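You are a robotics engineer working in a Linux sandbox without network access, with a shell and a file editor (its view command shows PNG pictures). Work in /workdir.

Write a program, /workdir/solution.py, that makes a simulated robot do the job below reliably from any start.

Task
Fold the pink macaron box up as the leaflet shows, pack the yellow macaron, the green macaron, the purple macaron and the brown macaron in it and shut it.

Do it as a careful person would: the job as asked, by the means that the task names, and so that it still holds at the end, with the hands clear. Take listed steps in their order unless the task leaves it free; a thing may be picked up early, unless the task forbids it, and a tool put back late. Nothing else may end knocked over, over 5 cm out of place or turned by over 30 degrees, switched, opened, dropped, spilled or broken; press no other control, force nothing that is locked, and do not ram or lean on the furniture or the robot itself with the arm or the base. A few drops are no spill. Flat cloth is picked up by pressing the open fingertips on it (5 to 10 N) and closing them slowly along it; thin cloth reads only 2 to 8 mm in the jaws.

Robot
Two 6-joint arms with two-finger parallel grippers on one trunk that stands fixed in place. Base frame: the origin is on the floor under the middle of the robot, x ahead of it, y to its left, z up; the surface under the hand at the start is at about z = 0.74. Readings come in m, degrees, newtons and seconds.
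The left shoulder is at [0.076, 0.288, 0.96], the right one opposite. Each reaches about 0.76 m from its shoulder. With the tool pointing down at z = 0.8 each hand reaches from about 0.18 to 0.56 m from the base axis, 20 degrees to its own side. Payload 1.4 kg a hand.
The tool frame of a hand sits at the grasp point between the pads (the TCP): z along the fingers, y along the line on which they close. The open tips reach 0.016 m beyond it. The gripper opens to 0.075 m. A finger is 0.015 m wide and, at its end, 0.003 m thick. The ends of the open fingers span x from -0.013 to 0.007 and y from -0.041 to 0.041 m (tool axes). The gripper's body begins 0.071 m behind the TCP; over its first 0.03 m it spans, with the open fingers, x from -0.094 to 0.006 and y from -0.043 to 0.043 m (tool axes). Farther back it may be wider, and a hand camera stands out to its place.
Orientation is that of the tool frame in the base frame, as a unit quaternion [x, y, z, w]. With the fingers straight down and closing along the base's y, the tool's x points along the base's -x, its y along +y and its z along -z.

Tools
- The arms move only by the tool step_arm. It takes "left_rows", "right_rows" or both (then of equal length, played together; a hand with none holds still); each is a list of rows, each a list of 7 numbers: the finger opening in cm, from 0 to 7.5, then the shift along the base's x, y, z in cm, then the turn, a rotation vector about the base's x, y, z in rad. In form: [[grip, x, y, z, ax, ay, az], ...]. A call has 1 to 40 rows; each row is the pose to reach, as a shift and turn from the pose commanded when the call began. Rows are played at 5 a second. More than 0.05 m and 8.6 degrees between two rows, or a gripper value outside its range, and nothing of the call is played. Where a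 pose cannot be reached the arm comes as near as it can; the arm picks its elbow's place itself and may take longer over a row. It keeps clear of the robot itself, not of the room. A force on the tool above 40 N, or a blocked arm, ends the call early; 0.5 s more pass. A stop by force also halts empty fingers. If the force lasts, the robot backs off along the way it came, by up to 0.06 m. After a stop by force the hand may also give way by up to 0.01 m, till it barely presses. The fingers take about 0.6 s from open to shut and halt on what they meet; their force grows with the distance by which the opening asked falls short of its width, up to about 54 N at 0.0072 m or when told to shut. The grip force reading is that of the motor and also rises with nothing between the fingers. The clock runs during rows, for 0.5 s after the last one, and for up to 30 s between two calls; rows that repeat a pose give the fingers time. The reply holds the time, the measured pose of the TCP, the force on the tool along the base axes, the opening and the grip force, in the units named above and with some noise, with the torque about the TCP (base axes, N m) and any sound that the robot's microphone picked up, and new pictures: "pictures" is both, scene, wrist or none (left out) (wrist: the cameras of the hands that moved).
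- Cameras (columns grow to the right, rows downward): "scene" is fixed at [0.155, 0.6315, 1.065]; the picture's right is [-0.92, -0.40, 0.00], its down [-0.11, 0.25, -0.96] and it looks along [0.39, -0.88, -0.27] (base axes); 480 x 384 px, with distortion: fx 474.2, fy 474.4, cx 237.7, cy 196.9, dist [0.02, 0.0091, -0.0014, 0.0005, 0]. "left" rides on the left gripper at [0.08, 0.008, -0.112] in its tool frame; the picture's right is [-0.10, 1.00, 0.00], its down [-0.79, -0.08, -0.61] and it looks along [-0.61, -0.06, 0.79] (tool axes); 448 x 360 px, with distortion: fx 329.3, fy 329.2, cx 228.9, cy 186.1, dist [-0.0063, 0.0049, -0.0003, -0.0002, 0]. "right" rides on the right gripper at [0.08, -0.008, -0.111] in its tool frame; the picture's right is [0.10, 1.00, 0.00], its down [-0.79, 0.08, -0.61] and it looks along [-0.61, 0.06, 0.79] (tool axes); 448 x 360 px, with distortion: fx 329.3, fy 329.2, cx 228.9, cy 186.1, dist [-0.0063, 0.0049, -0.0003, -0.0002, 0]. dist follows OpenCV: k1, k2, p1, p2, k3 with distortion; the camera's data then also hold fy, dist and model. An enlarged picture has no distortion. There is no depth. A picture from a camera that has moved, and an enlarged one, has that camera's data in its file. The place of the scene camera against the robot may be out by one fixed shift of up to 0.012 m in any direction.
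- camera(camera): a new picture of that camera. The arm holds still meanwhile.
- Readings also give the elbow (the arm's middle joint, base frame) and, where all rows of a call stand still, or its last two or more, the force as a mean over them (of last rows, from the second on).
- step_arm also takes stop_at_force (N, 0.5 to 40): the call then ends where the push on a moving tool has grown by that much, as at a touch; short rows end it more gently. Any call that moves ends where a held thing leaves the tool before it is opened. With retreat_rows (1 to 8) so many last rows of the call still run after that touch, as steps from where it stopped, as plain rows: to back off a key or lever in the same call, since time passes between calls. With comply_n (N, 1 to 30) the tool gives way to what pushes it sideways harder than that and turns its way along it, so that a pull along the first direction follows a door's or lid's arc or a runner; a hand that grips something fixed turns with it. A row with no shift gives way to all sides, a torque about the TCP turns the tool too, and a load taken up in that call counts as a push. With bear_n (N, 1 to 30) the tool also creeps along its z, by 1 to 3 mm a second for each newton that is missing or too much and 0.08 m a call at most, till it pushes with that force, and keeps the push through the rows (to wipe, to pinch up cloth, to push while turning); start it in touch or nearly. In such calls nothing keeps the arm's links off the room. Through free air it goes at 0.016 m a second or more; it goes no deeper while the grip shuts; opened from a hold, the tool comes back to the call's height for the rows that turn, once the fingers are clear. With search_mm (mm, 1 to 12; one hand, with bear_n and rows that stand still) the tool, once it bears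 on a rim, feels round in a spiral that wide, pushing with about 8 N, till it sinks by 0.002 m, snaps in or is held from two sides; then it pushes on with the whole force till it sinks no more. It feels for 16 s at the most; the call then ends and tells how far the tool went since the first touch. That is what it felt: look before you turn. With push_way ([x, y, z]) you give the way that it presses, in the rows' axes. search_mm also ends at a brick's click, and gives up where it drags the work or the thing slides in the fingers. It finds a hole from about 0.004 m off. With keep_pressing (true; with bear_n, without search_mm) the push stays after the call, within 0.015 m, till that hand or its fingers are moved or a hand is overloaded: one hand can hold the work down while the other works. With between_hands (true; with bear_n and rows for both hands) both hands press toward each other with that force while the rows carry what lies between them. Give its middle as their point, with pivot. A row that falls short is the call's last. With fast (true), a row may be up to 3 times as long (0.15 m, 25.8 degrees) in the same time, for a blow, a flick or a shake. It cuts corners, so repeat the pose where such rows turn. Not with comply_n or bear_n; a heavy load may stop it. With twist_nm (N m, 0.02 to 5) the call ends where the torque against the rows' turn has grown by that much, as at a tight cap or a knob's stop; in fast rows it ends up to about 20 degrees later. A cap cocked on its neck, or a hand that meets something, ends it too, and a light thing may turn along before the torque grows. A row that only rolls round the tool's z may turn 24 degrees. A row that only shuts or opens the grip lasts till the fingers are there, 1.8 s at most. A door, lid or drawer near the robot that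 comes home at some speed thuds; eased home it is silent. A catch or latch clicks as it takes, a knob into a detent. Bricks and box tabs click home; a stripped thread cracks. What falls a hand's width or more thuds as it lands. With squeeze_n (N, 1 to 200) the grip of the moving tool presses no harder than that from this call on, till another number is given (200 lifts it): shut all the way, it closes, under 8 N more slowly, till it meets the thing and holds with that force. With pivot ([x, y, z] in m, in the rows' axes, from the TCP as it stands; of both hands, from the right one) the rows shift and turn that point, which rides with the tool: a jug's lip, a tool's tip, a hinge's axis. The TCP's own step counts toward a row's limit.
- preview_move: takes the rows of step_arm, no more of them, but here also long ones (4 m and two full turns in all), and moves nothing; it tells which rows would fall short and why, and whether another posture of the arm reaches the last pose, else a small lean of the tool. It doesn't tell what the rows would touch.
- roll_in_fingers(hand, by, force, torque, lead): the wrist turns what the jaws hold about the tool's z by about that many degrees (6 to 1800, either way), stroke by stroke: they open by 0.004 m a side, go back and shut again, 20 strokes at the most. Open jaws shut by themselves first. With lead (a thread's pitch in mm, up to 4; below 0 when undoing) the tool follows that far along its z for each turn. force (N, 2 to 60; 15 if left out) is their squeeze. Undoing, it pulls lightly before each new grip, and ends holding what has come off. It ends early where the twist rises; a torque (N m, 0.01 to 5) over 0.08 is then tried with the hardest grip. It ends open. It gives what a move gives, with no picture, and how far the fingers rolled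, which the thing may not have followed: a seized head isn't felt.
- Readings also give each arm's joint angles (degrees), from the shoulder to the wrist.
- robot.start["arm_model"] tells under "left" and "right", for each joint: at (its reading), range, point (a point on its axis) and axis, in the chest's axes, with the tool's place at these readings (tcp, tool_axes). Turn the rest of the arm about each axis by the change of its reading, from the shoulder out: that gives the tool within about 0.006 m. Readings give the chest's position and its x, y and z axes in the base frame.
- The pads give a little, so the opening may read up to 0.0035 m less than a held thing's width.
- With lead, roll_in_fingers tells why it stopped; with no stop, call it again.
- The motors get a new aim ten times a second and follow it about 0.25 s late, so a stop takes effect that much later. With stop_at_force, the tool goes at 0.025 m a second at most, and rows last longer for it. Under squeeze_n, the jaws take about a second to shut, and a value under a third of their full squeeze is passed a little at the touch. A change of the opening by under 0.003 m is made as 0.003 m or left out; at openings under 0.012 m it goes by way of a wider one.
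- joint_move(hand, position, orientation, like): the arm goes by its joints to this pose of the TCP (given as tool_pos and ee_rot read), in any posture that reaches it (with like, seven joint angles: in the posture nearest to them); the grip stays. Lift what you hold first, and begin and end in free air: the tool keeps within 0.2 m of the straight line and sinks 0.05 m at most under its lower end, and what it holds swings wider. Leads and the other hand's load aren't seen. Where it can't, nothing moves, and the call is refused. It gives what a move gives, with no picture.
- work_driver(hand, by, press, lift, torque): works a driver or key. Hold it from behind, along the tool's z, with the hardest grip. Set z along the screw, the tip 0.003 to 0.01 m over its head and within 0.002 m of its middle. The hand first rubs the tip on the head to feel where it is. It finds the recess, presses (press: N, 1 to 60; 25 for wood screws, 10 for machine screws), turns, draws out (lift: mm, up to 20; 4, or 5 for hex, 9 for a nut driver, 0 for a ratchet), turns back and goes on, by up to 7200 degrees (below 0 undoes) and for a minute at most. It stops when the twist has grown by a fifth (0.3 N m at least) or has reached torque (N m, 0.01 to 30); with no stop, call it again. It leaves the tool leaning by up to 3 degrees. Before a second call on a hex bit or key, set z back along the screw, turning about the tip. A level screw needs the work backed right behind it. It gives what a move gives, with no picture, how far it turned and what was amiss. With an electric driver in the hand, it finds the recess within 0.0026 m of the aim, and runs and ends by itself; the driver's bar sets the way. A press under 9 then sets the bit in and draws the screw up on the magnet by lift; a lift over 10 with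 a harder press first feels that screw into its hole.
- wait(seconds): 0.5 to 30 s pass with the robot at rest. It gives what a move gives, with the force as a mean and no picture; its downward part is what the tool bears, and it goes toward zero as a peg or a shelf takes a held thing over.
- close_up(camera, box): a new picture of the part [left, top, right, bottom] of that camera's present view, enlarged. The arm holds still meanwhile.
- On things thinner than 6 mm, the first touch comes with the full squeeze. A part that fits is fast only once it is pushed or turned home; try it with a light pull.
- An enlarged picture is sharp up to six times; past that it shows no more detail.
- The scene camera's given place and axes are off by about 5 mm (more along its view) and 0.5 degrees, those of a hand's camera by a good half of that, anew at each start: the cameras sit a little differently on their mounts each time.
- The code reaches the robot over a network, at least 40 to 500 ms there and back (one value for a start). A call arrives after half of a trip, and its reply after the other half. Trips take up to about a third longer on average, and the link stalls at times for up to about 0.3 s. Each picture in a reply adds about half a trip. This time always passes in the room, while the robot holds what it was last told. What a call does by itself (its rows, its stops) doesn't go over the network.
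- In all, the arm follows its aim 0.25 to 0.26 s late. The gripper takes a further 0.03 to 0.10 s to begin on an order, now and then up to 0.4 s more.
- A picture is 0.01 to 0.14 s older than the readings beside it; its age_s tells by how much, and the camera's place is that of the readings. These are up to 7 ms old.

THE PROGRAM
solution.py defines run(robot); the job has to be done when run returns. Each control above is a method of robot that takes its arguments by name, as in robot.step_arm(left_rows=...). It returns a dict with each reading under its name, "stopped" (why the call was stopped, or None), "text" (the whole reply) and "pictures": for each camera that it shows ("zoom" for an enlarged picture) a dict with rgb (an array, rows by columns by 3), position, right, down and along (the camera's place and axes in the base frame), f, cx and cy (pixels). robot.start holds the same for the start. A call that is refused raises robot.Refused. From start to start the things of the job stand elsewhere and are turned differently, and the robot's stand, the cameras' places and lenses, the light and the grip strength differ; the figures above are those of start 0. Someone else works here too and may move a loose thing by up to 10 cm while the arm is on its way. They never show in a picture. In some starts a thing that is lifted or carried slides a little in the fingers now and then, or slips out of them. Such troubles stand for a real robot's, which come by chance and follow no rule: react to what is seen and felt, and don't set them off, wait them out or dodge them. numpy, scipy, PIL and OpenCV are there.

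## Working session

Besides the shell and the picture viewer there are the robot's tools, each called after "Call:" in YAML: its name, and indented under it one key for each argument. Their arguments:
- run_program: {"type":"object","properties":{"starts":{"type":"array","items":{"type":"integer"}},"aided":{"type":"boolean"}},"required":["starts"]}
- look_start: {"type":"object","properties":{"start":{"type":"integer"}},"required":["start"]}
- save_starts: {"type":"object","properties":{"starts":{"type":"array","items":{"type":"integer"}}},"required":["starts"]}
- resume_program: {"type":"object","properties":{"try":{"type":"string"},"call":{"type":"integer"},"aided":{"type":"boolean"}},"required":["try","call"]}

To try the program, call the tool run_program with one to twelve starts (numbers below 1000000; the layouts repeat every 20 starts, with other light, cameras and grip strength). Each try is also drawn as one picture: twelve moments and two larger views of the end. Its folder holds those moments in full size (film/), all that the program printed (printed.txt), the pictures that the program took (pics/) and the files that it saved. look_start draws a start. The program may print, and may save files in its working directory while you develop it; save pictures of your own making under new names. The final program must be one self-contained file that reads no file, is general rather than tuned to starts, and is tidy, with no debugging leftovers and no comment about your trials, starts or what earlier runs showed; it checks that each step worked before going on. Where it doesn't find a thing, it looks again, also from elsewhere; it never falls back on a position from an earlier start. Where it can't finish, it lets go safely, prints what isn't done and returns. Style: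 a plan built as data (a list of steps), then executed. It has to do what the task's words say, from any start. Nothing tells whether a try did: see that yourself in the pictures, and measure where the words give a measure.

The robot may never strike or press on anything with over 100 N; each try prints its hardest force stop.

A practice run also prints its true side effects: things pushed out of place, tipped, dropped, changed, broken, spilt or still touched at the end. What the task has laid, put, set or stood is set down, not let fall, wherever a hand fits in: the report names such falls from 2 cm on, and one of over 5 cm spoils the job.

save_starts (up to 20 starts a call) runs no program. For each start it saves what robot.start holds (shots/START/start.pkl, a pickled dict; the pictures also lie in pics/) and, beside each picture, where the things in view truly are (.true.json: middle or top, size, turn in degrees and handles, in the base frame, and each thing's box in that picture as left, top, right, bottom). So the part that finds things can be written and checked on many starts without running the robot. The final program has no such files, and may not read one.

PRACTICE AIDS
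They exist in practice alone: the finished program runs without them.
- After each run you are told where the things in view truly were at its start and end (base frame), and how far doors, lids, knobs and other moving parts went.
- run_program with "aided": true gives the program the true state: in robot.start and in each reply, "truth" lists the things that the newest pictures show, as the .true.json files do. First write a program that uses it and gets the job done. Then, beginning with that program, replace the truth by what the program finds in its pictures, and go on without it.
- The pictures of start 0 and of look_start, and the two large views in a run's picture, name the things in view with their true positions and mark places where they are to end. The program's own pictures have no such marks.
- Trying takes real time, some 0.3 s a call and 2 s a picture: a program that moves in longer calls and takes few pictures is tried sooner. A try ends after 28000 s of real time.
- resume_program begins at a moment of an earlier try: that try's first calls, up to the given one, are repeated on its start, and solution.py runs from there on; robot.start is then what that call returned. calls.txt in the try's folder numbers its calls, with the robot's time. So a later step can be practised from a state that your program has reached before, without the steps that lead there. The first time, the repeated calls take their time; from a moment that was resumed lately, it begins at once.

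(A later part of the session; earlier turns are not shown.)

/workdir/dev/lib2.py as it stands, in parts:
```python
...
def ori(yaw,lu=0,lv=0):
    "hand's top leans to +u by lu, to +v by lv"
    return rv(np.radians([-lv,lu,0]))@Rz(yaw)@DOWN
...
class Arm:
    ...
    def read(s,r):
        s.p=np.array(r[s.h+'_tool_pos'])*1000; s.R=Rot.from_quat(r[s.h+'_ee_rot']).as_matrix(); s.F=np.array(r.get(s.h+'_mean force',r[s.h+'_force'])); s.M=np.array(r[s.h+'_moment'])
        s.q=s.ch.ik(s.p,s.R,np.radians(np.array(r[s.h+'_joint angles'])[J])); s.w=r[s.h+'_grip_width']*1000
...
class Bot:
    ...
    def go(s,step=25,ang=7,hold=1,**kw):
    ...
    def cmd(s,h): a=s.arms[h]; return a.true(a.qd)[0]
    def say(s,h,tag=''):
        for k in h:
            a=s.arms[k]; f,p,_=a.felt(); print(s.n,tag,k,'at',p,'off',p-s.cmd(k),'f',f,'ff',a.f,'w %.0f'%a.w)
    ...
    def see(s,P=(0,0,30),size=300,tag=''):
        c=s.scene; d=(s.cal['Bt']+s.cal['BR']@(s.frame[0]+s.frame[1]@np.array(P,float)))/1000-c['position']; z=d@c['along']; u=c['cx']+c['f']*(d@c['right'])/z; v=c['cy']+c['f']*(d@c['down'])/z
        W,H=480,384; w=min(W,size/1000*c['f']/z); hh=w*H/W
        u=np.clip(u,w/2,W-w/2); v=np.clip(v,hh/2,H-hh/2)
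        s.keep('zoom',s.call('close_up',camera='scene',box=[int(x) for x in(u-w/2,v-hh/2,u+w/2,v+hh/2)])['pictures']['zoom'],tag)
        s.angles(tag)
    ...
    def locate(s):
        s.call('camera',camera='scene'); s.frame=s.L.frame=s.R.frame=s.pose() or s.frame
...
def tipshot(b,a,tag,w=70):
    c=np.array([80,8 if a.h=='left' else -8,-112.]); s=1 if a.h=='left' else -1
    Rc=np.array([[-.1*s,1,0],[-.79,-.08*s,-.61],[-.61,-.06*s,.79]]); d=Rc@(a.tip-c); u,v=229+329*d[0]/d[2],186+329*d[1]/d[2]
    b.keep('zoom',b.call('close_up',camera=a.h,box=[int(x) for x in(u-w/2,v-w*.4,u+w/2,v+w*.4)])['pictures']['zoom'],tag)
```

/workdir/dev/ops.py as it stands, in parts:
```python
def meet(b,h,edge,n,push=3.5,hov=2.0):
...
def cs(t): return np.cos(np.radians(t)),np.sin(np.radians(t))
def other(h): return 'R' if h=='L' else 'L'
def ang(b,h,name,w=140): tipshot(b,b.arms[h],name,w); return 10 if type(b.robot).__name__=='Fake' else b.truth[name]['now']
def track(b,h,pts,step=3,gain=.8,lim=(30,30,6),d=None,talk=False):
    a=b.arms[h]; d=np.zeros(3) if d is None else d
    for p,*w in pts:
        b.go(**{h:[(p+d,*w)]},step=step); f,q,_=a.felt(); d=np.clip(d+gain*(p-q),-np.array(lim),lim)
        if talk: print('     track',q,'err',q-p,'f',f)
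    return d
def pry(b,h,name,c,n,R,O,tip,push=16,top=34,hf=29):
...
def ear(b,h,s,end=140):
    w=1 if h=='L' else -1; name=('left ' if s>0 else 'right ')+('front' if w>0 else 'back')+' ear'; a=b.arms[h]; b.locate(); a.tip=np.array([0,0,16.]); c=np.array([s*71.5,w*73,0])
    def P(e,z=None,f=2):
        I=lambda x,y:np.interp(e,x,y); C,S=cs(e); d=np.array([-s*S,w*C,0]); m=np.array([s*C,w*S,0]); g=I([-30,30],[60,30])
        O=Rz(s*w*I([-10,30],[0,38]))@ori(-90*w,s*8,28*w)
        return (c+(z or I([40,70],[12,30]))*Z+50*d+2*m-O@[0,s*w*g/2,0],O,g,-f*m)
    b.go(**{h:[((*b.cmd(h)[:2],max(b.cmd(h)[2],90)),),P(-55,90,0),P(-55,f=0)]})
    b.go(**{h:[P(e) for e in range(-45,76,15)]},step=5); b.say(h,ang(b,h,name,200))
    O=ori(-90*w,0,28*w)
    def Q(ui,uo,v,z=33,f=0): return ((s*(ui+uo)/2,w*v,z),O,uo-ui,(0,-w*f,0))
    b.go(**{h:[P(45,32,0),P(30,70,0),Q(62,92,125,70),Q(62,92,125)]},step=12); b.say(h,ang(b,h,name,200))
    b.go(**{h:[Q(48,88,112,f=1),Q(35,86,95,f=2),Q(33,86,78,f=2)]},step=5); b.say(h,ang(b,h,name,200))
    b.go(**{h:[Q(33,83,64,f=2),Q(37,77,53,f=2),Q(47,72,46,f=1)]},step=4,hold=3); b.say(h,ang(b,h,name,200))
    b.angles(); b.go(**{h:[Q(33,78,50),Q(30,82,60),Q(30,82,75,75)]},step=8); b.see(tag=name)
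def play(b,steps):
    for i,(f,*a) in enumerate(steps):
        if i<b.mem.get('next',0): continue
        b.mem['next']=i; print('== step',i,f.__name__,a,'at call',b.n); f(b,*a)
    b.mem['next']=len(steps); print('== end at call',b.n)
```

Call:
resume_program:
  try: "027_start2"
  call: 96
  aided: true

```text
start 2: the program ran to its end; ended at 291 s after 65 calls; force stops 0; side effects: none; picture: runs/030_start2/film.png
truly, at the start (base frame, m): pink macaron box middle [0.332, -0.008, 0.741], turned -173.0 degrees; macaron middle [0.535, 0.101, 0.757], turned 91.0 degrees; pink macaron box inside top [0.332, -0.009, 0.743], turned -173.0 degrees; macaron middle [0.537, 0.021, 0.757], turned 131.0 degrees; macaron middle [0.538, -0.059, 0.757], turned 171.0 degrees; macaron middle [0.54, -0.139, 0.757], turned -149.0 degrees; pink macaron box back wall middle [0.343, -0.108, 0.741], turned to -0.0 degrees (shut 90.0, open 0.0); pink macaron box right back ear middle [0.249, -0.118, 0.741], turned to 0.0 degrees (shut 90.0, open 0.0); pink macaron box lid middle [0.355, -0.203, 0.741], turned to 0.0 degrees (shut 90.0, open 0.0); pink macaron box right lid wing middle [0.27, -0.216, 0.741], turned to 0.0 degrees (shut 90.0, open 0.0); pink macaron box right side middle [0.237, -0.019, 0.741], turned to -0.0 degrees (shut 90.0, open 0.0); pink macaron box left back ear middle [0.438, -0.096, 0.741], turned to 0.0 degrees (shut 90.0, open 0.0); pink macaron box left lid wing middle [0.44, -0.196, 0.741], turned to 0.0 degrees (shut 90.0, open 0.0); pink macaron box right front ear middle [0.225, 0.083, 0.741], turned to -0.0 degrees (shut 90.0, open 0.0); pink macaron box left side middle [0.427, 0.003, 0.741], turned to -0.0 degrees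 (shut 90.0, open 0.0); pink macaron box front wall middle [0.32, 0.092, 0.741], turned to -0.0 degrees (shut 90.0, open 0.0)
truly, at the end (base frame, m): pink macaron box middle [0.359, 0.001, 0.741], turned -177.0 degrees; macaron middle [0.535, 0.101, 0.757], turned 91.0 degrees; pink macaron box inside top [0.359, -0.001, 0.743], turned -177.0 degrees; macaron middle [0.537, 0.021, 0.757], turned 131.0 degrees; macaron middle [0.538, -0.059, 0.757], turned 171.0 degrees; macaron middle [0.54, -0.139, 0.757], turned -149.0 degrees; pink macaron box right front ear middle [0.309, 0.077, 0.768], turned to 79.1 degrees (shut 90.0, open 0.0); pink macaron box left front ear middle [0.4, 0.082, 0.769], turned to 80.7 degrees (shut 90.0, open 0.0); pink macaron box left back ear middle [0.412, -0.074, 0.769], turned to 78.6 degrees (shut 90.0, open 0.0); pink macaron box right back ear middle [0.316, -0.08, 0.768], turned to 79.9 degrees (shut 90.0, open 0.0); pink macaron box wall top middle [0.351, 0.129, 0.742], turned to -0.0 degrees (shut 90.0, open 0.0); pink macaron box inner wall middle [0.35, 0.156, 0.742], turned to -0.0 degrees (shut 90.0, open 0.0); pink macaron box front wall middle [0.353, 0.102, 0.742], turned to 0.0 degrees (shut 90.0, open 0.0); pink macaron box back wall middle [0.365, -0.1, 0.742], turned to 0.1 degrees (shut 90.0, open 0.0); pink macaron box lid middle [0.371, -0.195, 0.742], turned to -0.1 degrees (shut 90.0, open 0.0); pink macaron box right lid wing middle [0.286, -0.203, 0.742], turned to 0.0 degrees (shut 90.0, open 0.0)
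truly, parts that move: pink macaron box back wall turns from 90 (shut) to 0 (open) degrees: -0 at the start, -0 to 0.2 on the way, 0.1 at the end; pink macaron box right back ear turns from 90 (shut) to 0 (open) degrees: 0 at the start, -36.2 to 148.7 on the way, 79.9 at the end; pink macaron box lid turns from 90 (shut) to 0 (open) degrees: 0 at the start, -0.1 to 0 on the way, -0.1 at the end; pink macaron box right lid wing turns from 90 (shut) to 0 (open) degrees: 0 at the start, 0 to 0 on the way, 0 at the end; pink macaron box right side turns from 90 (shut) to 0 (open) degrees: -0 at the start, -0 to 90.7 on the way, 83.9 at the end; pink macaron box left back ear turns from 90 (shut) to 0 (open) degrees: 0 at the start, -18.6 to 148.5 on the way, 78.6 at the end; pink macaron box left lid wing turns from 90 (shut) to 0 (open) degrees: 0 at the start, 0 to 0 on the way, -0 at the end; pink macaron box right front ear turns from 90 (shut) to 0 (open) degrees: -0 at the start, -36.2 to 147.3 on the way, 79.1 at the end
ff [ 0.5 -1.9  0. ] w 29
102 41.7 L at [-79.5 125.5  32. ] off [-2.5  0.5 -1. ] f [0.1 0.1 0.6] ff [0. 0. 0.] w 29
104 99.3 L at [-59.9  75.1  33.3] off [-0.4 -2.9  0.4] f [ 1.9 -2.1 -1.2] ff [ 0. -2.  0.] w 51
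106 147.3 L at [-61.5  46.7  31.4] off [-2.   0.6 -1.6] f [ 1.  -2.2 -0.8] ff [ 0. -1.  0.] w 25
   106  box 0 0 -0.2 tilt 0 rbe=-36 rs=91 lbe=-18 rfe=147 ls=86 lfe=-18
   108 right front ear box 0 1 -0.2 tilt 0 rbe=-36 rs=85 lbe=-18 rfe=79 ls=86 lfe=-18
== step 7 ear ['L', 1] at call 108
112 84.2 L at [ 9.2 76.4 33.1] off [-2.5 -2.7  1.1] f [ 0.6 -0.9  3.8] ff [-0.5 -1.9  0. ] w 29
114 42.0 L at [ 75.8 125.1  31.2] off [-1.2  0.  -1.8] f [ 0.6 -0.2 -2.4] ff [0. 0. 0.] w 29
116 99.6 L at [55.6 73.9 33.6] off [-3.9 -4.1  0.6] f [ 3.5 -3.  -1.4] ff [ 0. -2.  0.] w 51
118 150.0 L at [57.2 46.6 33.2] off [-2.3  0.6  0.2] f [ 3.9 -3.7 -1.7] ff [ 0. -1.  0.] w 26
   118  box 0 0 0.2 tilt 0 rbe=-36 rs=85 lbe=-18 rfe=79 ls=91 lfe=150
   120 left front ear box 0 0 0.2 tilt 0 rbe=-36 rs=85 lbe=-18 rfe=79 ls=80 lfe=81
== step 8 away ['L'] at call 120
== step 9 away ['R'] at call 122
== step 10 pin ['L'] at call 124
touch L [8.1 6.9 6.6] [0.5 1.2 1.6] cmd 6.6
132 hold L at [-21.1  18.    4.8] off [-9.1 -2.  -1.8] f [  0.6  -2.4 -25.4] ff [  0.   0. -26.] w 0
== step 11 ear ['R', -1] at call 133
137 85.3 R at [-13.5 -78.1  32.4] off [-1.8  1.   0.4] f [ 5.   2.8 -2.1] ff [0.5 1.9 0. ] w 29
139 42.7 R at [ -78.7 -125.4   32.3] off [-1.7 -0.4 -0.7] f [ 0.4 -0.4  1.1] ff [0. 0. 0.] w 29
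141 102.3 R at [-59.3 -75.2  33.6] off [0.2 2.8 0.6] f [ 1.7  2.5 -1.7] ff [0. 2. 0.] w 54
143 148.7 R at [-62.9 -47.6  32.5] off [-3.4 -1.6 -0.5] f [ 2.5  2.9 -0.8] ff [0. 1. 0.] w 25
   143  box -0 -0 0.2 tilt 0 rbe=149 rs=90 lbe=-18 rfe=79 ls=80 lfe=81
   145 right back ear box -0 -0 0.2 tilt 0 rbe=80 rs=84 lbe~-18 rfe=79 ls=80 lfe=81
== step 12 ear ['R', 1] at call 145
149 85.4 R at [  9.9 -77.2  31.3] off [-1.8  1.9 -0.7] f [-1.   0.4  1.8] ff [-0.5  1.9  0. ] w 30
151 43.0 R at [  76.  -124.6   32.7] off [-1.   0.4 -0.3] f [-0.5 -0.7 -0.8] ff [0. 0. 0.] w 30
153 100.6 R at [ 57.5 -75.3  33.5] off [-2.   2.7  0.5] f [ 3.6  2.2 -1.4] ff [0. 2. 0.] w 54
155 148.5 R at [ 57.7 -47.9  32.2] off [-1.8 -1.9 -0.8] f [ 5.2  3.9 -2.3] ff [0. 1. 0.] w 25
   155  box 0 0 0.0 tilt 0 rbe=80 rs=84 lbe=148 rfe=79 ls=90 lfe=81
   157 left back ear box -0 -0 -0.2 tilt 0 rbe=80 rs=84 lbe=79 rfe=79 ls=82 lfe=81
== step 13 away ['R'] at call 157
== step 14 away ['L'] at call 159
== end at call 161
```

```bash
cd /workdir/dev; ./pr 14
```

```text
== step 6 ear ['L', -1] at call 96
100 83.0 L at [-12.2  76.4  33. ] off [-0.5 -2.8  1. ] f [ 3.3 -2.4 -2.2] ff [ 0.5 -1.9  0. ] w 29
102 41.7 L at [-79.5 125.5  32. ] off [-2.5  0.5 -1. ] f [0.1 0.1 0.6] ff [0. 0. 0.] w 29
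104 99.3 L at [-59.9  75.1  33.3] off [-0.4 -2.9  0.4] f [ 1.9 -2.1 -1.2] ff [ 0. -2.  0.] w 51
106 147.3 L at [-61.5  46.7  31.4] off [-2.   0.6 -1.6] f [ 1.  -2.2 -0.8] ff [ 0. -1.  0.] w 25
   106  box 0 0 -0.2 tilt 0 rbe=-36 rs=91 lbe=-18 rfe=147 ls=86 lfe=-18
   108 right front ear box 0 1 -0.2 tilt 0 rbe=-36 rs=85 lbe=-18 rfe=79 ls=86 lfe=-18
== step 7 ear ['L', 1] at call 108
112 84.2 L at [ 9.2 76.4 33.1] off [-2.5 -2.7  1.1] f [ 0.6 -0.9  3.8] ff [-0.5 -1.9  0. ] w 29
114 42.0 L at [ 75.8 125.1  31.2] off [-1.2  0.  -1.8] f [ 0.6 -0.2 -2.4] ff [0. 0. 0.] w 29
116 99.6 L at [55.6 73.9 33.6] off [-3.9 -4.1  0.6] f [ 3.5 -3.  -1.4] ff [ 0. -2.  0.] w 51
118 150.0 L at [57.2 46.6 33.2] off [-2.3  0.6  0.2] f [ 3.9 -3.7 -1.7] ff [ 0. -1.  0.] w 26
   118  box 0 0 0.2 tilt 0 rbe=-36 rs=85 lbe=-18 rfe=79 ls=91 lfe=150
   120 left front ear box 0 0 0.2 tilt 0 rbe=-36 rs=85 lbe=-18 rfe=79 ls=80 lfe=81
```

```bash
cd /workdir/dev; sed -i 's/\[Q(33,78,50),Q(30,82,60),Q(30,82,75,75)\]/[Q(12,72,46),Q(12,72,52,75)]/' ops.py
cat > e13.py <<'E'
def fr(b,tag=''):
    tipshot(b,b.L,str(tag),330); T=b.truth; b.say('L',(tag,*[T[k]['now'] for k in('front wall','wall top','inner wall')]))
def front1(b,push=8):
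    h='L';k='R';R=99.5;hf=26;O=ori(0,-10,7); b.locate()
    a=b.arms[h]; H=b.cmd(k); c=np.array([0,76.5,0.]); n=np.array([0,1,0.]); a.tip=np.array([7,37.5,16])
    b.go(**{h:[(c+(R+7)*n+100*Z,O,75),(c+(R+7)*n+25*Z,)]})
    z0,zc=meet(b,h,c+R*n,-n,3); b.mem['z0']=z0
    def arc(z,f=push): S=z/R; C=np.sqrt(1-S*S); return (c+(R-1)*C*n+(z0+z)*Z,O,75,-f*C*n+(-f*S+np.interp(z,[0,14],[-3,push*.25]))*Z)
    b.go(**{h:[arc(0)],k:[(H,None,None,push*.3*n-hf*Z)]},hold=2)
    b.go(**{h:[arc(z) for z in np.r_[np.arange(.4,6,.4),np.arange(6,12,1.2)]]},step=3); fr(b,12)
    for z in(20,30,40,50,60):
        b.go(**{h:[arc(z)]},step=2); fr(b,z)
    b.see((0,100,30))
    b.go(**{h:[arc(z,0),(c+(R+13)*n+40*Z,),(c+(R+9)*n+(z0+4)*Z,)],k:[(H,None,None,-hf*Z)]},step=6); fr(b,'rel')
def main(b):
    b.mem['next']=0
    play(b,[(pin,'R'),(front1,)])
E
RES="030 161" ./mk ops.py e13.py
```

```text
calls 224
```

Call:
resume_program:
  try: "030_start2"
  call: 161
  aided: true

```text
start 2: the program crashed; ended at 334 s after 29 calls; force stops 0; side effects: mac box is still touched; mac box inner is still touched; picture: runs/031_start2/film.png
truly, at the start (base frame, m): pink macaron box middle [0.332, -0.008, 0.741], turned -173.0 degrees; macaron middle [0.535, 0.101, 0.757], turned 91.0 degrees; pink macaron box inside top [0.332, -0.009, 0.743], turned -173.0 degrees; macaron middle [0.537, 0.021, 0.757], turned 131.0 degrees; macaron middle [0.538, -0.059, 0.757], turned 171.0 degrees; macaron middle [0.54, -0.139, 0.757], turned -149.0 degrees; pink macaron box back wall middle [0.343, -0.108, 0.741], turned to -0.0 degrees (shut 90.0, open 0.0); pink macaron box right back ear middle [0.249, -0.118, 0.741], turned to 0.0 degrees (shut 90.0, open 0.0); pink macaron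 box lid middle [0.355, -0.203, 0.741], turned to 0.0 degrees (shut 90.0, open 0.0); pink macaron box right lid wing middle [0.27, -0.216, 0.741], turned to 0.0 degrees (shut 90.0, open 0.0); pink macaron box right side middle [0.237, -0.019, 0.741], turned to -0.0 degrees (shut 90.0, open 0.0); pink macaron box left back ear middle [0.438, -0.096, 0.741], turned to 0.0 degrees (shut 90.0, open 0.0); pink macaron box left lid wing middle [0.44, -0.196, 0.741], turned to 0.0 degrees (shut 90.0, open 0.0); pink macaron box right front ear middle [0.225, 0.083, 0.741], turned to -0.0 degrees (shut 90.0, open 0.0); pink macaron box left side middle [0.427, 0.003, 0.741], turned to -0.0 degrees (shut 90.0, open 0.0); pink macaron box front wall middle [0.32, 0.092, 0.741], turned to -0.0 degrees (shut 90.0, open 0.0)
truly, at the end (base frame, m): pink macaron box middle [0.359, 0.003, 0.741], turned -177.0 degrees; macaron middle [0.535, 0.101, 0.757], turned 91.0 degrees; pink macaron box inside top [0.359, 0.001, 0.743], turned -177.0 degrees; macaron middle [0.537, 0.021, 0.757], turned 131.0 degrees; macaron middle [0.538, -0.059, 0.757], turned 171.0 degrees; macaron middle [0.54, -0.139, 0.757], turned -149.0 degrees; pink macaron box inner wall middle [0.35, 0.157, 0.748], turned to 1.7 degrees (shut 90.0, open 0.0); pink macaron box wall top middle [0.352, 0.131, 0.745], turned to 2.2 degrees (shut 90.0, open 0.0); pink macaron box front wall middle [0.353, 0.103, 0.743], turned to 3.7 degrees (shut 90.0, open 0.0); pink macaron box right back ear middle [0.316, -0.078, 0.768], turned to 79.9 degrees (shut 90.0, open 0.0); pink macaron box right side middle [0.285, -0.002, 0.765], turned to 83.9 degrees (shut 90.0, open 0.0); pink macaron box left front ear middle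 [0.401, 0.083, 0.769], turned to 80.7 degrees (shut 90.0, open 0.0); pink macaron box back wall middle [0.365, -0.098, 0.741], turned to 0.2 degrees (shut 90.0, open 0.0); pink macaron box right front ear middle [0.309, 0.079, 0.768], turned to 79.1 degrees (shut 90.0, open 0.0); pink macaron box left back ear middle [0.413, -0.073, 0.769], turned to 78.6 degrees (shut 90.0, open 0.0); pink macaron box left side middle [0.434, 0.007, 0.765], turned to 81.9 degrees (shut 90.0, open 0.0)
truly, parts that move: pink macaron box back wall turns from 90 (shut) to 0 (open) degrees: -0 at the start, -0 to 0.2 on the way, 0.2 at the end; pink macaron box right back ear turns from 90 (shut) to 0 (open) degrees: 0 at the start, -36.2 to 148.7 on the way, 79.9 at the end; pink macaron box lid turns from 90 (shut) to 0 (open) degrees: 0 at the start, -0.1 to 0 on the way, -0.1 at the end; pink macaron box right lid wing turns from 90 (shut) to 0 (open) degrees: 0 at the start, 0 to 0 on the way, 0 at the end; pink macaron box right side turns from 90 (shut) to 0 (open) degrees: -0 at the start, -0 to 90.7 on the way, 83.9 at the end; pink macaron box left back ear turns from 90 (shut) to 0 (open) degrees: 0 at the start, -18.6 to 148.5 on the way, 78.6 at the end; pink macaron box left lid wing turns from 90 (shut) to 0 (open) degrees: 0 at the start, 0 to 0 on the way, -0 at the end; pink macaron box right front ear turns from 90 (shut) to 0 (open) degrees: -0 at the start, -36.2 to 147.3 on the way, 79.1 at the end
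== step 0 pin ['R'] at call 161
touch R [7.9 6.7 5.7 4.8 4.3] [0.6 0.8 0.8 0.9 1.9] cmd 4.2
171 hold R at [-16.7 -18.6   4.8] off [-4.7  1.4  0.5] f [  1.7   5.8 -30.2] ff [  0.   0. -26.] w 0
== step 1 front1 [] at call 172
touch L [6.1 5.3 3.7 2.7 2.5 2. ] [0.7 0.8 0.1 0.4 1.2 2.1] cmd 1.0
meet -5.1/1.5 -1.9/1.7 -0.0/2.1 0.5/2.0 0.8/2.0
187 seated L at [ -3.4 178.2   2.3] off [-3.4  3.2  0.9] f [ 2.7 -3.2 -5.8] ff [ 0. -3.  0.] w 75
Traceback (most recent call last):
  File "solution.py", line 162, in run
    try: main(b)
         ~~~~^^^
  File "solution.py", line 268, in main
    play(b,[(pin,'R'),(front1,)])
    ~~~~^^^^^^^^^^^^^^^^^^^^^^^^^
  File "solution.py", line 250, in play
    b.mem['next']=i; print('== step',i,f.__name__,a,'at call',b.n); f(b,*a)
                                                                    ~^^^^^^
  File "solution.py", line 261, in front1
    b.go(**{h:[arc(z) for z in np.r_[np.arange(.4,6,.4),np.arange(6,12,1.2)]]},step=3); fr(b,12)
                                                                                        ~~^^^^^^
  File "solution.py", line 253, in fr
    tipshot(b,b.L,str(tag),330); T=b.truth; b.say('L',(tag,*[T[k]['now'] for k in('front wall','wall top','inner wall')]))
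    ~~~~~~~^^^^^^^^^^^^^^^^^^^^
  File "solution.py", line 179, in tipshot
    b.keep('zoom',b.call('close_up',camera=a.h,box=[int(x) for x in(u-w/2,v-w*.4,u+w/2,v+w*.4)])['pictures']['zoom'],tag)
                  ~~~~~~^^^^^^^^^^^^^^^^^^^^^^^^^^^^^^^^^^^^^^^^^^^^^^^^^^^^^^^^^^^^^^^^^^^^^^^^
  File "solution.py", line 92, in call
    s.stash(); r=getattr(s.robot,name)(**kw); s.n+=1
                 ~~~~~~~~~~~~~~~~~~~~~^^^^^^
Refused: 478 is not a number from 0 to 448
```

```bash
cd /workdir/dev; python3 - <<'E'
s=open('lib2.py').read()
s=s.replace("u,v=229+329*d[0]/d[2],186+329*d[1]/d[2]\n","u,v=np.clip(229+329*d[0]/d[2],w/2,448-w/2),np.clip(186+329*d[1]/d[2],w*.4,360-w*.4)\n")
open('lib2.py','w').write(s)
E
sed -i 's/b.mem\[.next.\]=0/pass/' e13.py; RES="031 172" ./mk ops.py e13.py
```

```text
calls 218
```

Call:
resume_program:
  try: "031_start2"
  call: 172
  aided: true

```text
start 2: the program ran to its end; ended at 349 s after 31 calls; force stops 0; side effects: mac box is still touched; picture: runs/032_start2/film.png
truly, at the start (base frame, m): pink macaron box middle [0.332, -0.008, 0.741], turned -173.0 degrees; macaron middle [0.535, 0.101, 0.757], turned 91.0 degrees; pink macaron box inside top [0.332, -0.009, 0.743], turned -173.0 degrees; macaron middle [0.537, 0.021, 0.757], turned 131.0 degrees; macaron middle [0.538, -0.059, 0.757], turned 171.0 degrees; macaron middle [0.54, -0.139, 0.757], turned -149.0 degrees; pink macaron box back wall middle [0.343, -0.108, 0.741], turned to -0.0 degrees (shut 90.0, open 0.0); pink macaron box right back ear middle [0.249, -0.118, 0.741], turned to 0.0 degrees (shut 90.0, open 0.0); pink macaron box lid middle [0.355, -0.203, 0.741], turned to 0.0 degrees (shut 90.0, open 0.0); pink macaron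 box right lid wing middle [0.27, -0.216, 0.741], turned to 0.0 degrees (shut 90.0, open 0.0); pink macaron box right side middle [0.237, -0.019, 0.741], turned to -0.0 degrees (shut 90.0, open 0.0); pink macaron box left back ear middle [0.438, -0.096, 0.741], turned to 0.0 degrees (shut 90.0, open 0.0); pink macaron box left lid wing middle [0.44, -0.196, 0.741], turned to 0.0 degrees (shut 90.0, open 0.0); pink macaron box right front ear middle [0.225, 0.083, 0.741], turned to -0.0 degrees (shut 90.0, open 0.0); pink macaron box left side middle [0.427, 0.003, 0.741], turned to -0.0 degrees (shut 90.0, open 0.0); pink macaron box front wall middle [0.32, 0.092, 0.741], turned to -0.0 degrees (shut 90.0, open 0.0)
truly, at the end (base frame, m): pink macaron box middle [0.359, 0.003, 0.741], turned -177.0 degrees; macaron middle [0.535, 0.101, 0.757], turned 91.0 degrees; pink macaron box inside top [0.359, 0.002, 0.743], turned -177.0 degrees; macaron middle [0.537, 0.021, 0.757], turned 131.0 degrees; macaron middle [0.538, -0.059, 0.757], turned 171.0 degrees; macaron middle [0.54, -0.139, 0.757], turned -149.0 degrees; pink macaron box inner wall middle [0.35, 0.158, 0.742], turned to -0.7 degrees (shut 90.0, open 0.0); pink macaron box wall top middle [0.352, 0.131, 0.742], turned to -0.6 degrees (shut 90.0, open 0.0); pink macaron box front wall middle [0.353, 0.104, 0.742], turned to 0.7 degrees (shut 90.0, open 0.0); pink macaron box right back ear middle [0.316, -0.077, 0.768], turned to 79.8 degrees (shut 90.0, open 0.0); pink macaron box right side middle [0.285, -0.001, 0.765], turned to 83.9 degrees (shut 90.0, open 0.0); pink macaron box back wall middle [0.365, -0.097, 0.741], turned to 0.2 degrees (shut 90.0, open 0.0); pink macaron box left back ear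 middle [0.413, -0.072, 0.769], turned to 78.6 degrees (shut 90.0, open 0.0); pink macaron box left front ear middle [0.401, 0.084, 0.769], turned to 80.7 degrees (shut 90.0, open 0.0); pink macaron box right front ear middle [0.309, 0.079, 0.768], turned to 79.1 degrees (shut 90.0, open 0.0); pink macaron box left side middle [0.434, 0.008, 0.765], turned to 81.9 degrees (shut 90.0, open 0.0)
truly, parts that move: pink macaron box back wall turns from 90 (shut) to 0 (open) degrees: -0 at the start, -0 to 0.2 on the way, 0.2 at the end; pink macaron box right back ear turns from 90 (shut) to 0 (open) degrees: 0 at the start, 0 to 79.9 on the way, 79.8 at the end; pink macaron box lid turns from 90 (shut) to 0 (open) degrees: 0 at the start, -0.1 to 0 on the way, -0.1 at the end; pink macaron box right lid wing turns from 90 (shut) to 0 (open) degrees: 0 at the start, 0 to 0 on the way, 0 at the end; pink macaron box right side turns from 90 (shut) to 0 (open) degrees: -0 at the start, -0 to 83.9 on the way, 83.9 at the end; pink macaron box left back ear turns from 90 (shut) to 0 (open) degrees: 0 at the start, 0 to 78.6 on the way, 78.6 at the end; pink macaron box left lid wing turns from 90 (shut) to 0 (open) degrees: 0 at the start, 0 to 0 on the way, 0 at the end; pink macaron box right front ear turns from 90 (shut) to 0 (open) degrees: -0 at the start, -0 to 79.1 on the way, 79.1 at the end
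== step 1 front1 [] at call 172
touch L [5.8 4.8 4.1 3.  2.3] [0.5 0.1 0.6 0.  1.9] cmd 2.2
meet -4.4/1.9 -2.4/1.5 -0.1/2.0 0.1/2.7 0.6/1.7 0.9/1.9
187 seated L at [ -0.5 177.4   2.6] off [-0.5  2.4  1.2] f [-0.7 -2.5 -4.9] ff [ 0. -3.  0.] w 75
190 (12, 4.0, 2.5, 2.0) L at [  0.4 177.8  14.6] off [0.4 3.4 1.5] f [-0.7 -5.5  1.1] ff [ 0. -8. -0.] w 75
192 (20, 6.1, 5.7, 5.1) L at [  0.6 177.6  23.5] off [0.6 4.6 1.3] f [-1.1 -7.3  1.1] ff [ 0.  -7.8  0.4] w 75
194 (30, 9.3, 8.3, 7.5) L at [  0.3 174.2  32.9] off [0.3 3.8 0.6] f [-0.7 -6.5  0.6] ff [ 0.  -7.6 -0.4] w 75
196 (40, 12.7, 11.3, 10.2) L at [ -0.4 169.9  42.6] off [-0.4  3.2  0.3] f [ 0.3 -6.5  1.3] ff [ 0.  -7.3 -1.2] w 75
198 (50, 0.7, -0.6, -0.7) L at [  4.8 144.3  53.3] off [  4.8 -17.4   1. ] f [-1.5 -1.9  3. ] ff [ 0.  -6.9 -2. ] w 75
200 (60, 0.7, -0.6, -0.7) L at [  1.4 136.2  63.3] off [  1.4 -18.9   1.1] f [ 0.5 -0.9  1.5] ff [ 0.  -6.4 -2.8] w 75
   201  box 0 1 -0.4 tilt 0 rbe=80 rs=84 lbe=79 rfe=79 ls=82 fw=1 lfe=81 iw=-1
203 ('rel', 0.7, -0.6, -0.7) L at [ -2.3 186.6   5. ] off [-2.3  1.6 -1.3] f [ 1.1 -0.8 -0.6] ff [0. 0. 0.] w 75
== end at call 203
```

```bash
cd /workdir/dev; python3 - <<'E'
s=open('ops.py').read()
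s=s.replace("""def ang(b,h,name,w=140): tipshot(b,b.arms[h],name,w); return 10 if type(b.robot).__name__=='Fake' else b.truth[name]['now']""",
"""def ang(b,h,name,w=140):
    if type(b.robot).__name__=='Fake': return 10
    if name=='front':
        tipshot(b,b.arms[h],name,400); x=[b.truth[k]['now'] for k in('front wall','wall top','inner wall')]; print('    front',x); return round(sum(x),1)
    tipshot(b,b.arms[h],name,w); return b.truth[name]['now']""")
s=s.replace("def play(","""def front(b):
    b.locate(); pry(b,'L','front',(0,127),(0,1),49,ori(0,-10,7),(7,37.5,16),top=52)
def front2(b):
    h='L'; z0=b.mem['z0']
    def P(t,r,d,f): C,S=cs(t); return (np.array([0,76.5+r*C,z0+r*S-d]),None,None,(0,-f,f*.3*C))
    b.go(L=[((0,173,z0+2.5),None,None,(0,-3,0))],step=2)
    b.go(L=[P(t,r,d,f) for t,r,d,f in((12,98,7,4),(25,96,10,4),(45,94,13,4),(65,93,14,3.5))],step=3); b.say('L',ang(b,h,'front'))
    b.go(L=[P(t,93,14,3) for t in(80,90)],step=3); b.say('L',ang(b,h,'front')); b.see((0,70,50))
    b.go(L=[P(t,93,14,0) for t in(75,60)]+[((0,150,90),),((0,150,110),)],step=10); ang(b,h,'front')
def front3(b):
    h='L'; b.L.tip=np.array([0,0,16.]); O=ori(0,-5,0); b.locate()
    def Q(vi,vo,z,f=(0,0)): return (np.array([-10,(vi+vo)/2,z]),O,vo-vi,(0,*f))
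    def T(t,vo,f):
        C,S=cs(t); c,s=cs(t/2); v=76.5-6.8*s-33*S+1.5*C+np.interp(t,[60,100],[3,0]); return Q(v,max(v,vo),49.6+6.8*c+33*C+1.5*S,(-f*C,-f*S))
    b.go(L=[Q(150,150,105),Q(150,150,62),Q(125,125,68,(-2,0)),Q(100,100,80,(-3,0)),T(10,0,3)],step=6); b.say('L',ang(b,h,'front')); d=None
    for t,vo,f in((35,70,5),(60,85,6),(85,88,6),(105,88,6),(120,84,5),(135,80,4),(150,78,2),(165,78,1)):
        d=track(b,h,[T(t,vo,f)],d=d,lim=(0,12,4)); b.say('L',(t,ang(b,h,'front')))
        if t in(85,135): b.see((0,60,40),220)
    b.go(L=[Q(70,77,17)],step=2,hold=4); b.say('L',ang(b,h,'front')); b.see((0,60,40),220)
    b.go(L=[Q(73,73,17)],step=2,hold=4); b.say('L',ang(b,h,'front'))
    b.go(L=[Q(60,86,17),Q(60,86,75)],step=8); ang(b,h,'front'); b.see((0,60,40),220)
def play(""")
open('ops.py','w').write(s)
E
cat > e13.py <<'E'
def main(b):
    play(b,[(pin,'R'),(front,),(front2,),(front3,),(away,'L'),(away,'R')]); b.see()
E
RES="031 172" ./mk ops.py e13.py
```

```text
calls 233
```

Call:
resume_program:
  try: "031_start2"
  call: 172
  aided: true

```text
start 2: the program ran to its end; ended at 388 s after 50 calls; force stops 0; side effects: mac box is still touched; mac box front is still touched; mac box inner is still touched; picture: runs/033_start2/film.png
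truly, at the start (base frame, m): pink macaron box middle [0.332, -0.008, 0.741], turned -173.0 degrees; macaron middle [0.535, 0.101, 0.757], turned 91.0 degrees; pink macaron box inside top [0.332, -0.009, 0.743], turned -173.0 degrees; macaron middle [0.537, 0.021, 0.757], turned 131.0 degrees; macaron middle [0.538, -0.059, 0.757], turned 171.0 degrees; macaron middle [0.54, -0.139, 0.757], turned -149.0 degrees; pink macaron box back wall middle [0.343, -0.108, 0.741], turned to -0.0 degrees (shut 90.0, open 0.0); pink macaron box right back ear middle [0.249, -0.118, 0.741], turned to 0.0 degrees (shut 90.0, open 0.0); pink macaron box lid middle [0.355, -0.203, 0.741], turned to 0.0 degrees (shut 90.0, open 0.0); pink macaron box right lid wing middle [0.27, -0.216, 0.741], turned to 0.0 degrees (shut 90.0, open 0.0); pink macaron box right side middle [0.237, -0.019, 0.741], turned to -0.0 degrees (shut 90.0, open 0.0); pink macaron box left back ear middle [0.438, -0.096, 0.741], turned to 0.0 degrees (shut 90.0, open 0.0); pink macaron box left lid wing middle [0.44, -0.196, 0.741], turned to 0.0 degrees (shut 90.0, open 0.0); pink macaron box right front ear middle [0.225, 0.083, 0.741], turned to -0.0 degrees (shut 90.0, open 0.0); pink macaron box left side middle [0.427, 0.003, 0.741], turned to -0.0 degrees (shut 90.0, open 0.0); pink macaron box front wall middle [0.32, 0.092, 0.741], turned to -0.0 degrees (shut 90.0, open 0.0)
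truly, at the end (base frame, m): pink macaron box middle [0.36, 0.004, 0.741], turned -177.0 degrees; macaron middle [0.535, 0.101, 0.757], turned 91.0 degrees; pink macaron box inside top [0.36, 0.002, 0.743], turned -177.0 degrees; macaron middle [0.537, 0.021, 0.757], turned 131.0 degrees; macaron middle [0.538, -0.059, 0.757], turned 171.0 degrees; macaron middle [0.54, -0.139, 0.757], turned -149.0 degrees; pink macaron box inner wall middle [0.356, 0.07, 0.771], turned to 117.8 degrees (shut 90.0, open 0.0); pink macaron box front wall middle [0.355, 0.081, 0.766], turned to 89.9 degrees (shut 90.0, open 0.0); pink macaron box wall top middle [0.355, 0.078, 0.792], turned to 48.8 degrees (shut 90.0, open 0.0); pink macaron box right front ear middle [0.312, 0.075, 0.767], turned to 89.6 degrees (shut 90.0, open 0.0); pink macaron box left front ear middle [0.399, 0.08, 0.767], turned to 89.6 degrees (shut 90.0, open 0.0); pink macaron box right back ear middle [0.318, -0.076, 0.767], turned to 79.8 degrees (shut 90.0, open 0.0); pink macaron box right side middle [0.287, 0.0, 0.766], turned to 87.3 degrees (shut 90.0, open 0.0); pink macaron box back wall middle [0.365, -0.097, 0.742], turned to 0.2 degrees (shut 90.0, open 0.0); pink macaron box left back ear middle [0.41, -0.072, 0.767], turned to 78.5 degrees (shut 90.0, open 0.0); pink macaron box left side middle [0.432, 0.008, 0.766], turned to 87.3 degrees (shut 90.0, open 0.0)
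truly, parts that move: pink macaron box back wall turns from 90 (shut) to 0 (open) degrees: -0 at the start, -0 to 0.2 on the way, 0.2 at the end; pink macaron box right back ear turns from 90 (shut) to 0 (open) degrees: 0 at the start, 0 to 79.9 on the way, 79.8 at the end; pink macaron box lid turns from 90 (shut) to 0 (open) degrees: 0 at the start, 0 to 0 on the way, 0 at the end; pink macaron box right lid wing turns from 90 (shut) to 0 (open) degrees: 0 at the start, 0 to 0 on the way, 0 at the end; pink macaron box right side turns from 90 (shut) to 0 (open) degrees: -0 at the start, -0 to 87.3 on the way, 87.3 at the end; pink macaron box left back ear turns from 90 (shut) to 0 (open) degrees: 0 at the start, 0 to 78.6 on the way, 78.5 at the end; pink macaron box left lid wing turns from 90 (shut) to 0 (open) degrees: 0 at the start, 0 to 0 on the way, 0 at the end; pink macaron box right front ear turns from 90 (shut) to 0 (open) degrees: -0 at the start, -0 to 94.7 on the way, 89.6 at the end
 2.3] cmd 1.0
meet -4.7/2.0 -2.4/1.6 -0.1/2.1 0.4/1.7 1.2/2.5
187 seated L at [ -1.1 178.1   2.4] off [-1.1  3.1  1.3] f [ 0.2 -3.3 -5. ] ff [ 0. -3.  0.] w 75
    front [-0.1, 18.7, 31.0]
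191 49.6 L at [ -0.1 165.1  40.6] off [-0.1  8.2  0.2] f [-0.6 -9.7 -5.5] ff [ 0.  -9.9 -8.5] w 75
191 49.6 R at [-14.8 -17.7   4.7] off [-2.3  2.5  0.3] f [  0.7   9.1 -28. ] ff [  0.    7.2 -29. ] w 0
    front [0.6, 4.8, 11.1]
pry front 49.6 16.5
== step 2 front2 [] at call 193
    front [39.2, 23.5, 31.3]
196 94.0 L at [ -2.9 118.4  74.2] off [-2.9  2.6  1.8] f [ 3.  -5.7 -2.2] ff [ 0.  -3.5  0.4] w 75
    front [71.8, 22.6, 29.0]
198 123.4 L at [-3.7 77.8 82.5] off [-3.7  1.3  1.4] f [ 3.9 -5.7 -4.1] ff [ 0. -3.  0.] w 75
   199  box 1 2 -0.4 tilt 0 rbe=80 rs=82 lbe=79 rfe=86 ls=81 fw=72 lfe=86 wt=23 iw=29
    front [35.1, 10.5, 15.2]
== step 3 front3 [] at call 201
    front [79.7, 15.4, 20.3]
204 115.4 L at [-11.6  74.3  89.8] off [-1.6 -0.4  0.7] f [ 3.8 -5.6 -0.9] ff [ 0.  -3.  -0.5] w 0
    front [90.8, 17.9, 23.6]
206 (35, 132.3) L at [-10.3  60.6  83.9] off [-0.3 -4.3 -0. ] f [ 2.3 -4.1 -1.7] ff [ 0.  -4.1 -2.9] w 11
    front [91.1, 30.1, 35.7]
208 (60, 156.9) L at [-9.9 59.9 72.2] off [  0.1 -10.2  -1.1] f [ 1.5 -0.4 -4.2] ff [ 0.  -3.  -5.2] w 36
    front [88.6, 38.6, 53.3]
210 (85, 180.5) L at [-8.5 63.7 57.5] off [ 1.6 -9.3 -2.4] f [-0.9  1.5 -3.3] ff [ 0.  -0.5 -6. ] w 48
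   211  box 0 0 0.2 tilt 0 rbe=80 rs=81 lbe=78 rfe=92 ls=81 fw=89 lfe=92 wt=39 iw=53
    front [88.2, 29.4, 80.1]
213 (105, 197.7) L at [-11.4  66.6  48.5] off [-1.4 -5.9 -0.2] f [ 1.3  0.9 -6. ] ff [ 0.   1.6 -5.8] w 48
    front [90.1, 27.8, 95.0]
215 (120, 212.9) L at [-10.9  63.8  40.8] off [-0.9 -5.5  2.5] f [ -0.5   2.5 -10.2] ff [ 0.   2.5 -4.3] w 43
    front [88.6, 33.5, 103.0]
217 (135, 225.1) L at [-10.2  61.2  30.1] off [-0.2 -7.4  2.1] f [-0.4  3.2 -7.9] ff [ 0.   2.8 -2.8] w 34
   218  box 0 1 0.0 tilt 0 rbe=80 rs=84 lbe=78 rfe=89 ls=84 fw=89 lfe=89 wt=34 iw=104
    front [89.1, 39.8, 110.2]
220 (150, 239.1) L at [-10.1  63.9  25. ] off [-0.1 -8.1  3.5] f [ -0.5   2.6 -10.3] ff [ 0.   1.7 -1. ] w 26
   ! 221 stopped in row 4 (left hand): the held thing left the tool; the commanded pose is now the measured one
SHORT
221  L at [-8.5 69.9 16.7] off [ 1.3  0.2 -0.1] f [-1.6 -0.1  0.2] ff [0. 0. 0.] w 17
221  R at [-12.6 -18.2   6.3] off [1.  2.  3.4] f [ -0.1   3.5 -11.7] ff [0. 0. 0.] w 0
   222  box 0 1 0.0 tilt 0 rbe=80 rs=87 lbe=78 rfe=90 ls=87 fw=90 lfe=90 wt=49 iw=118
```

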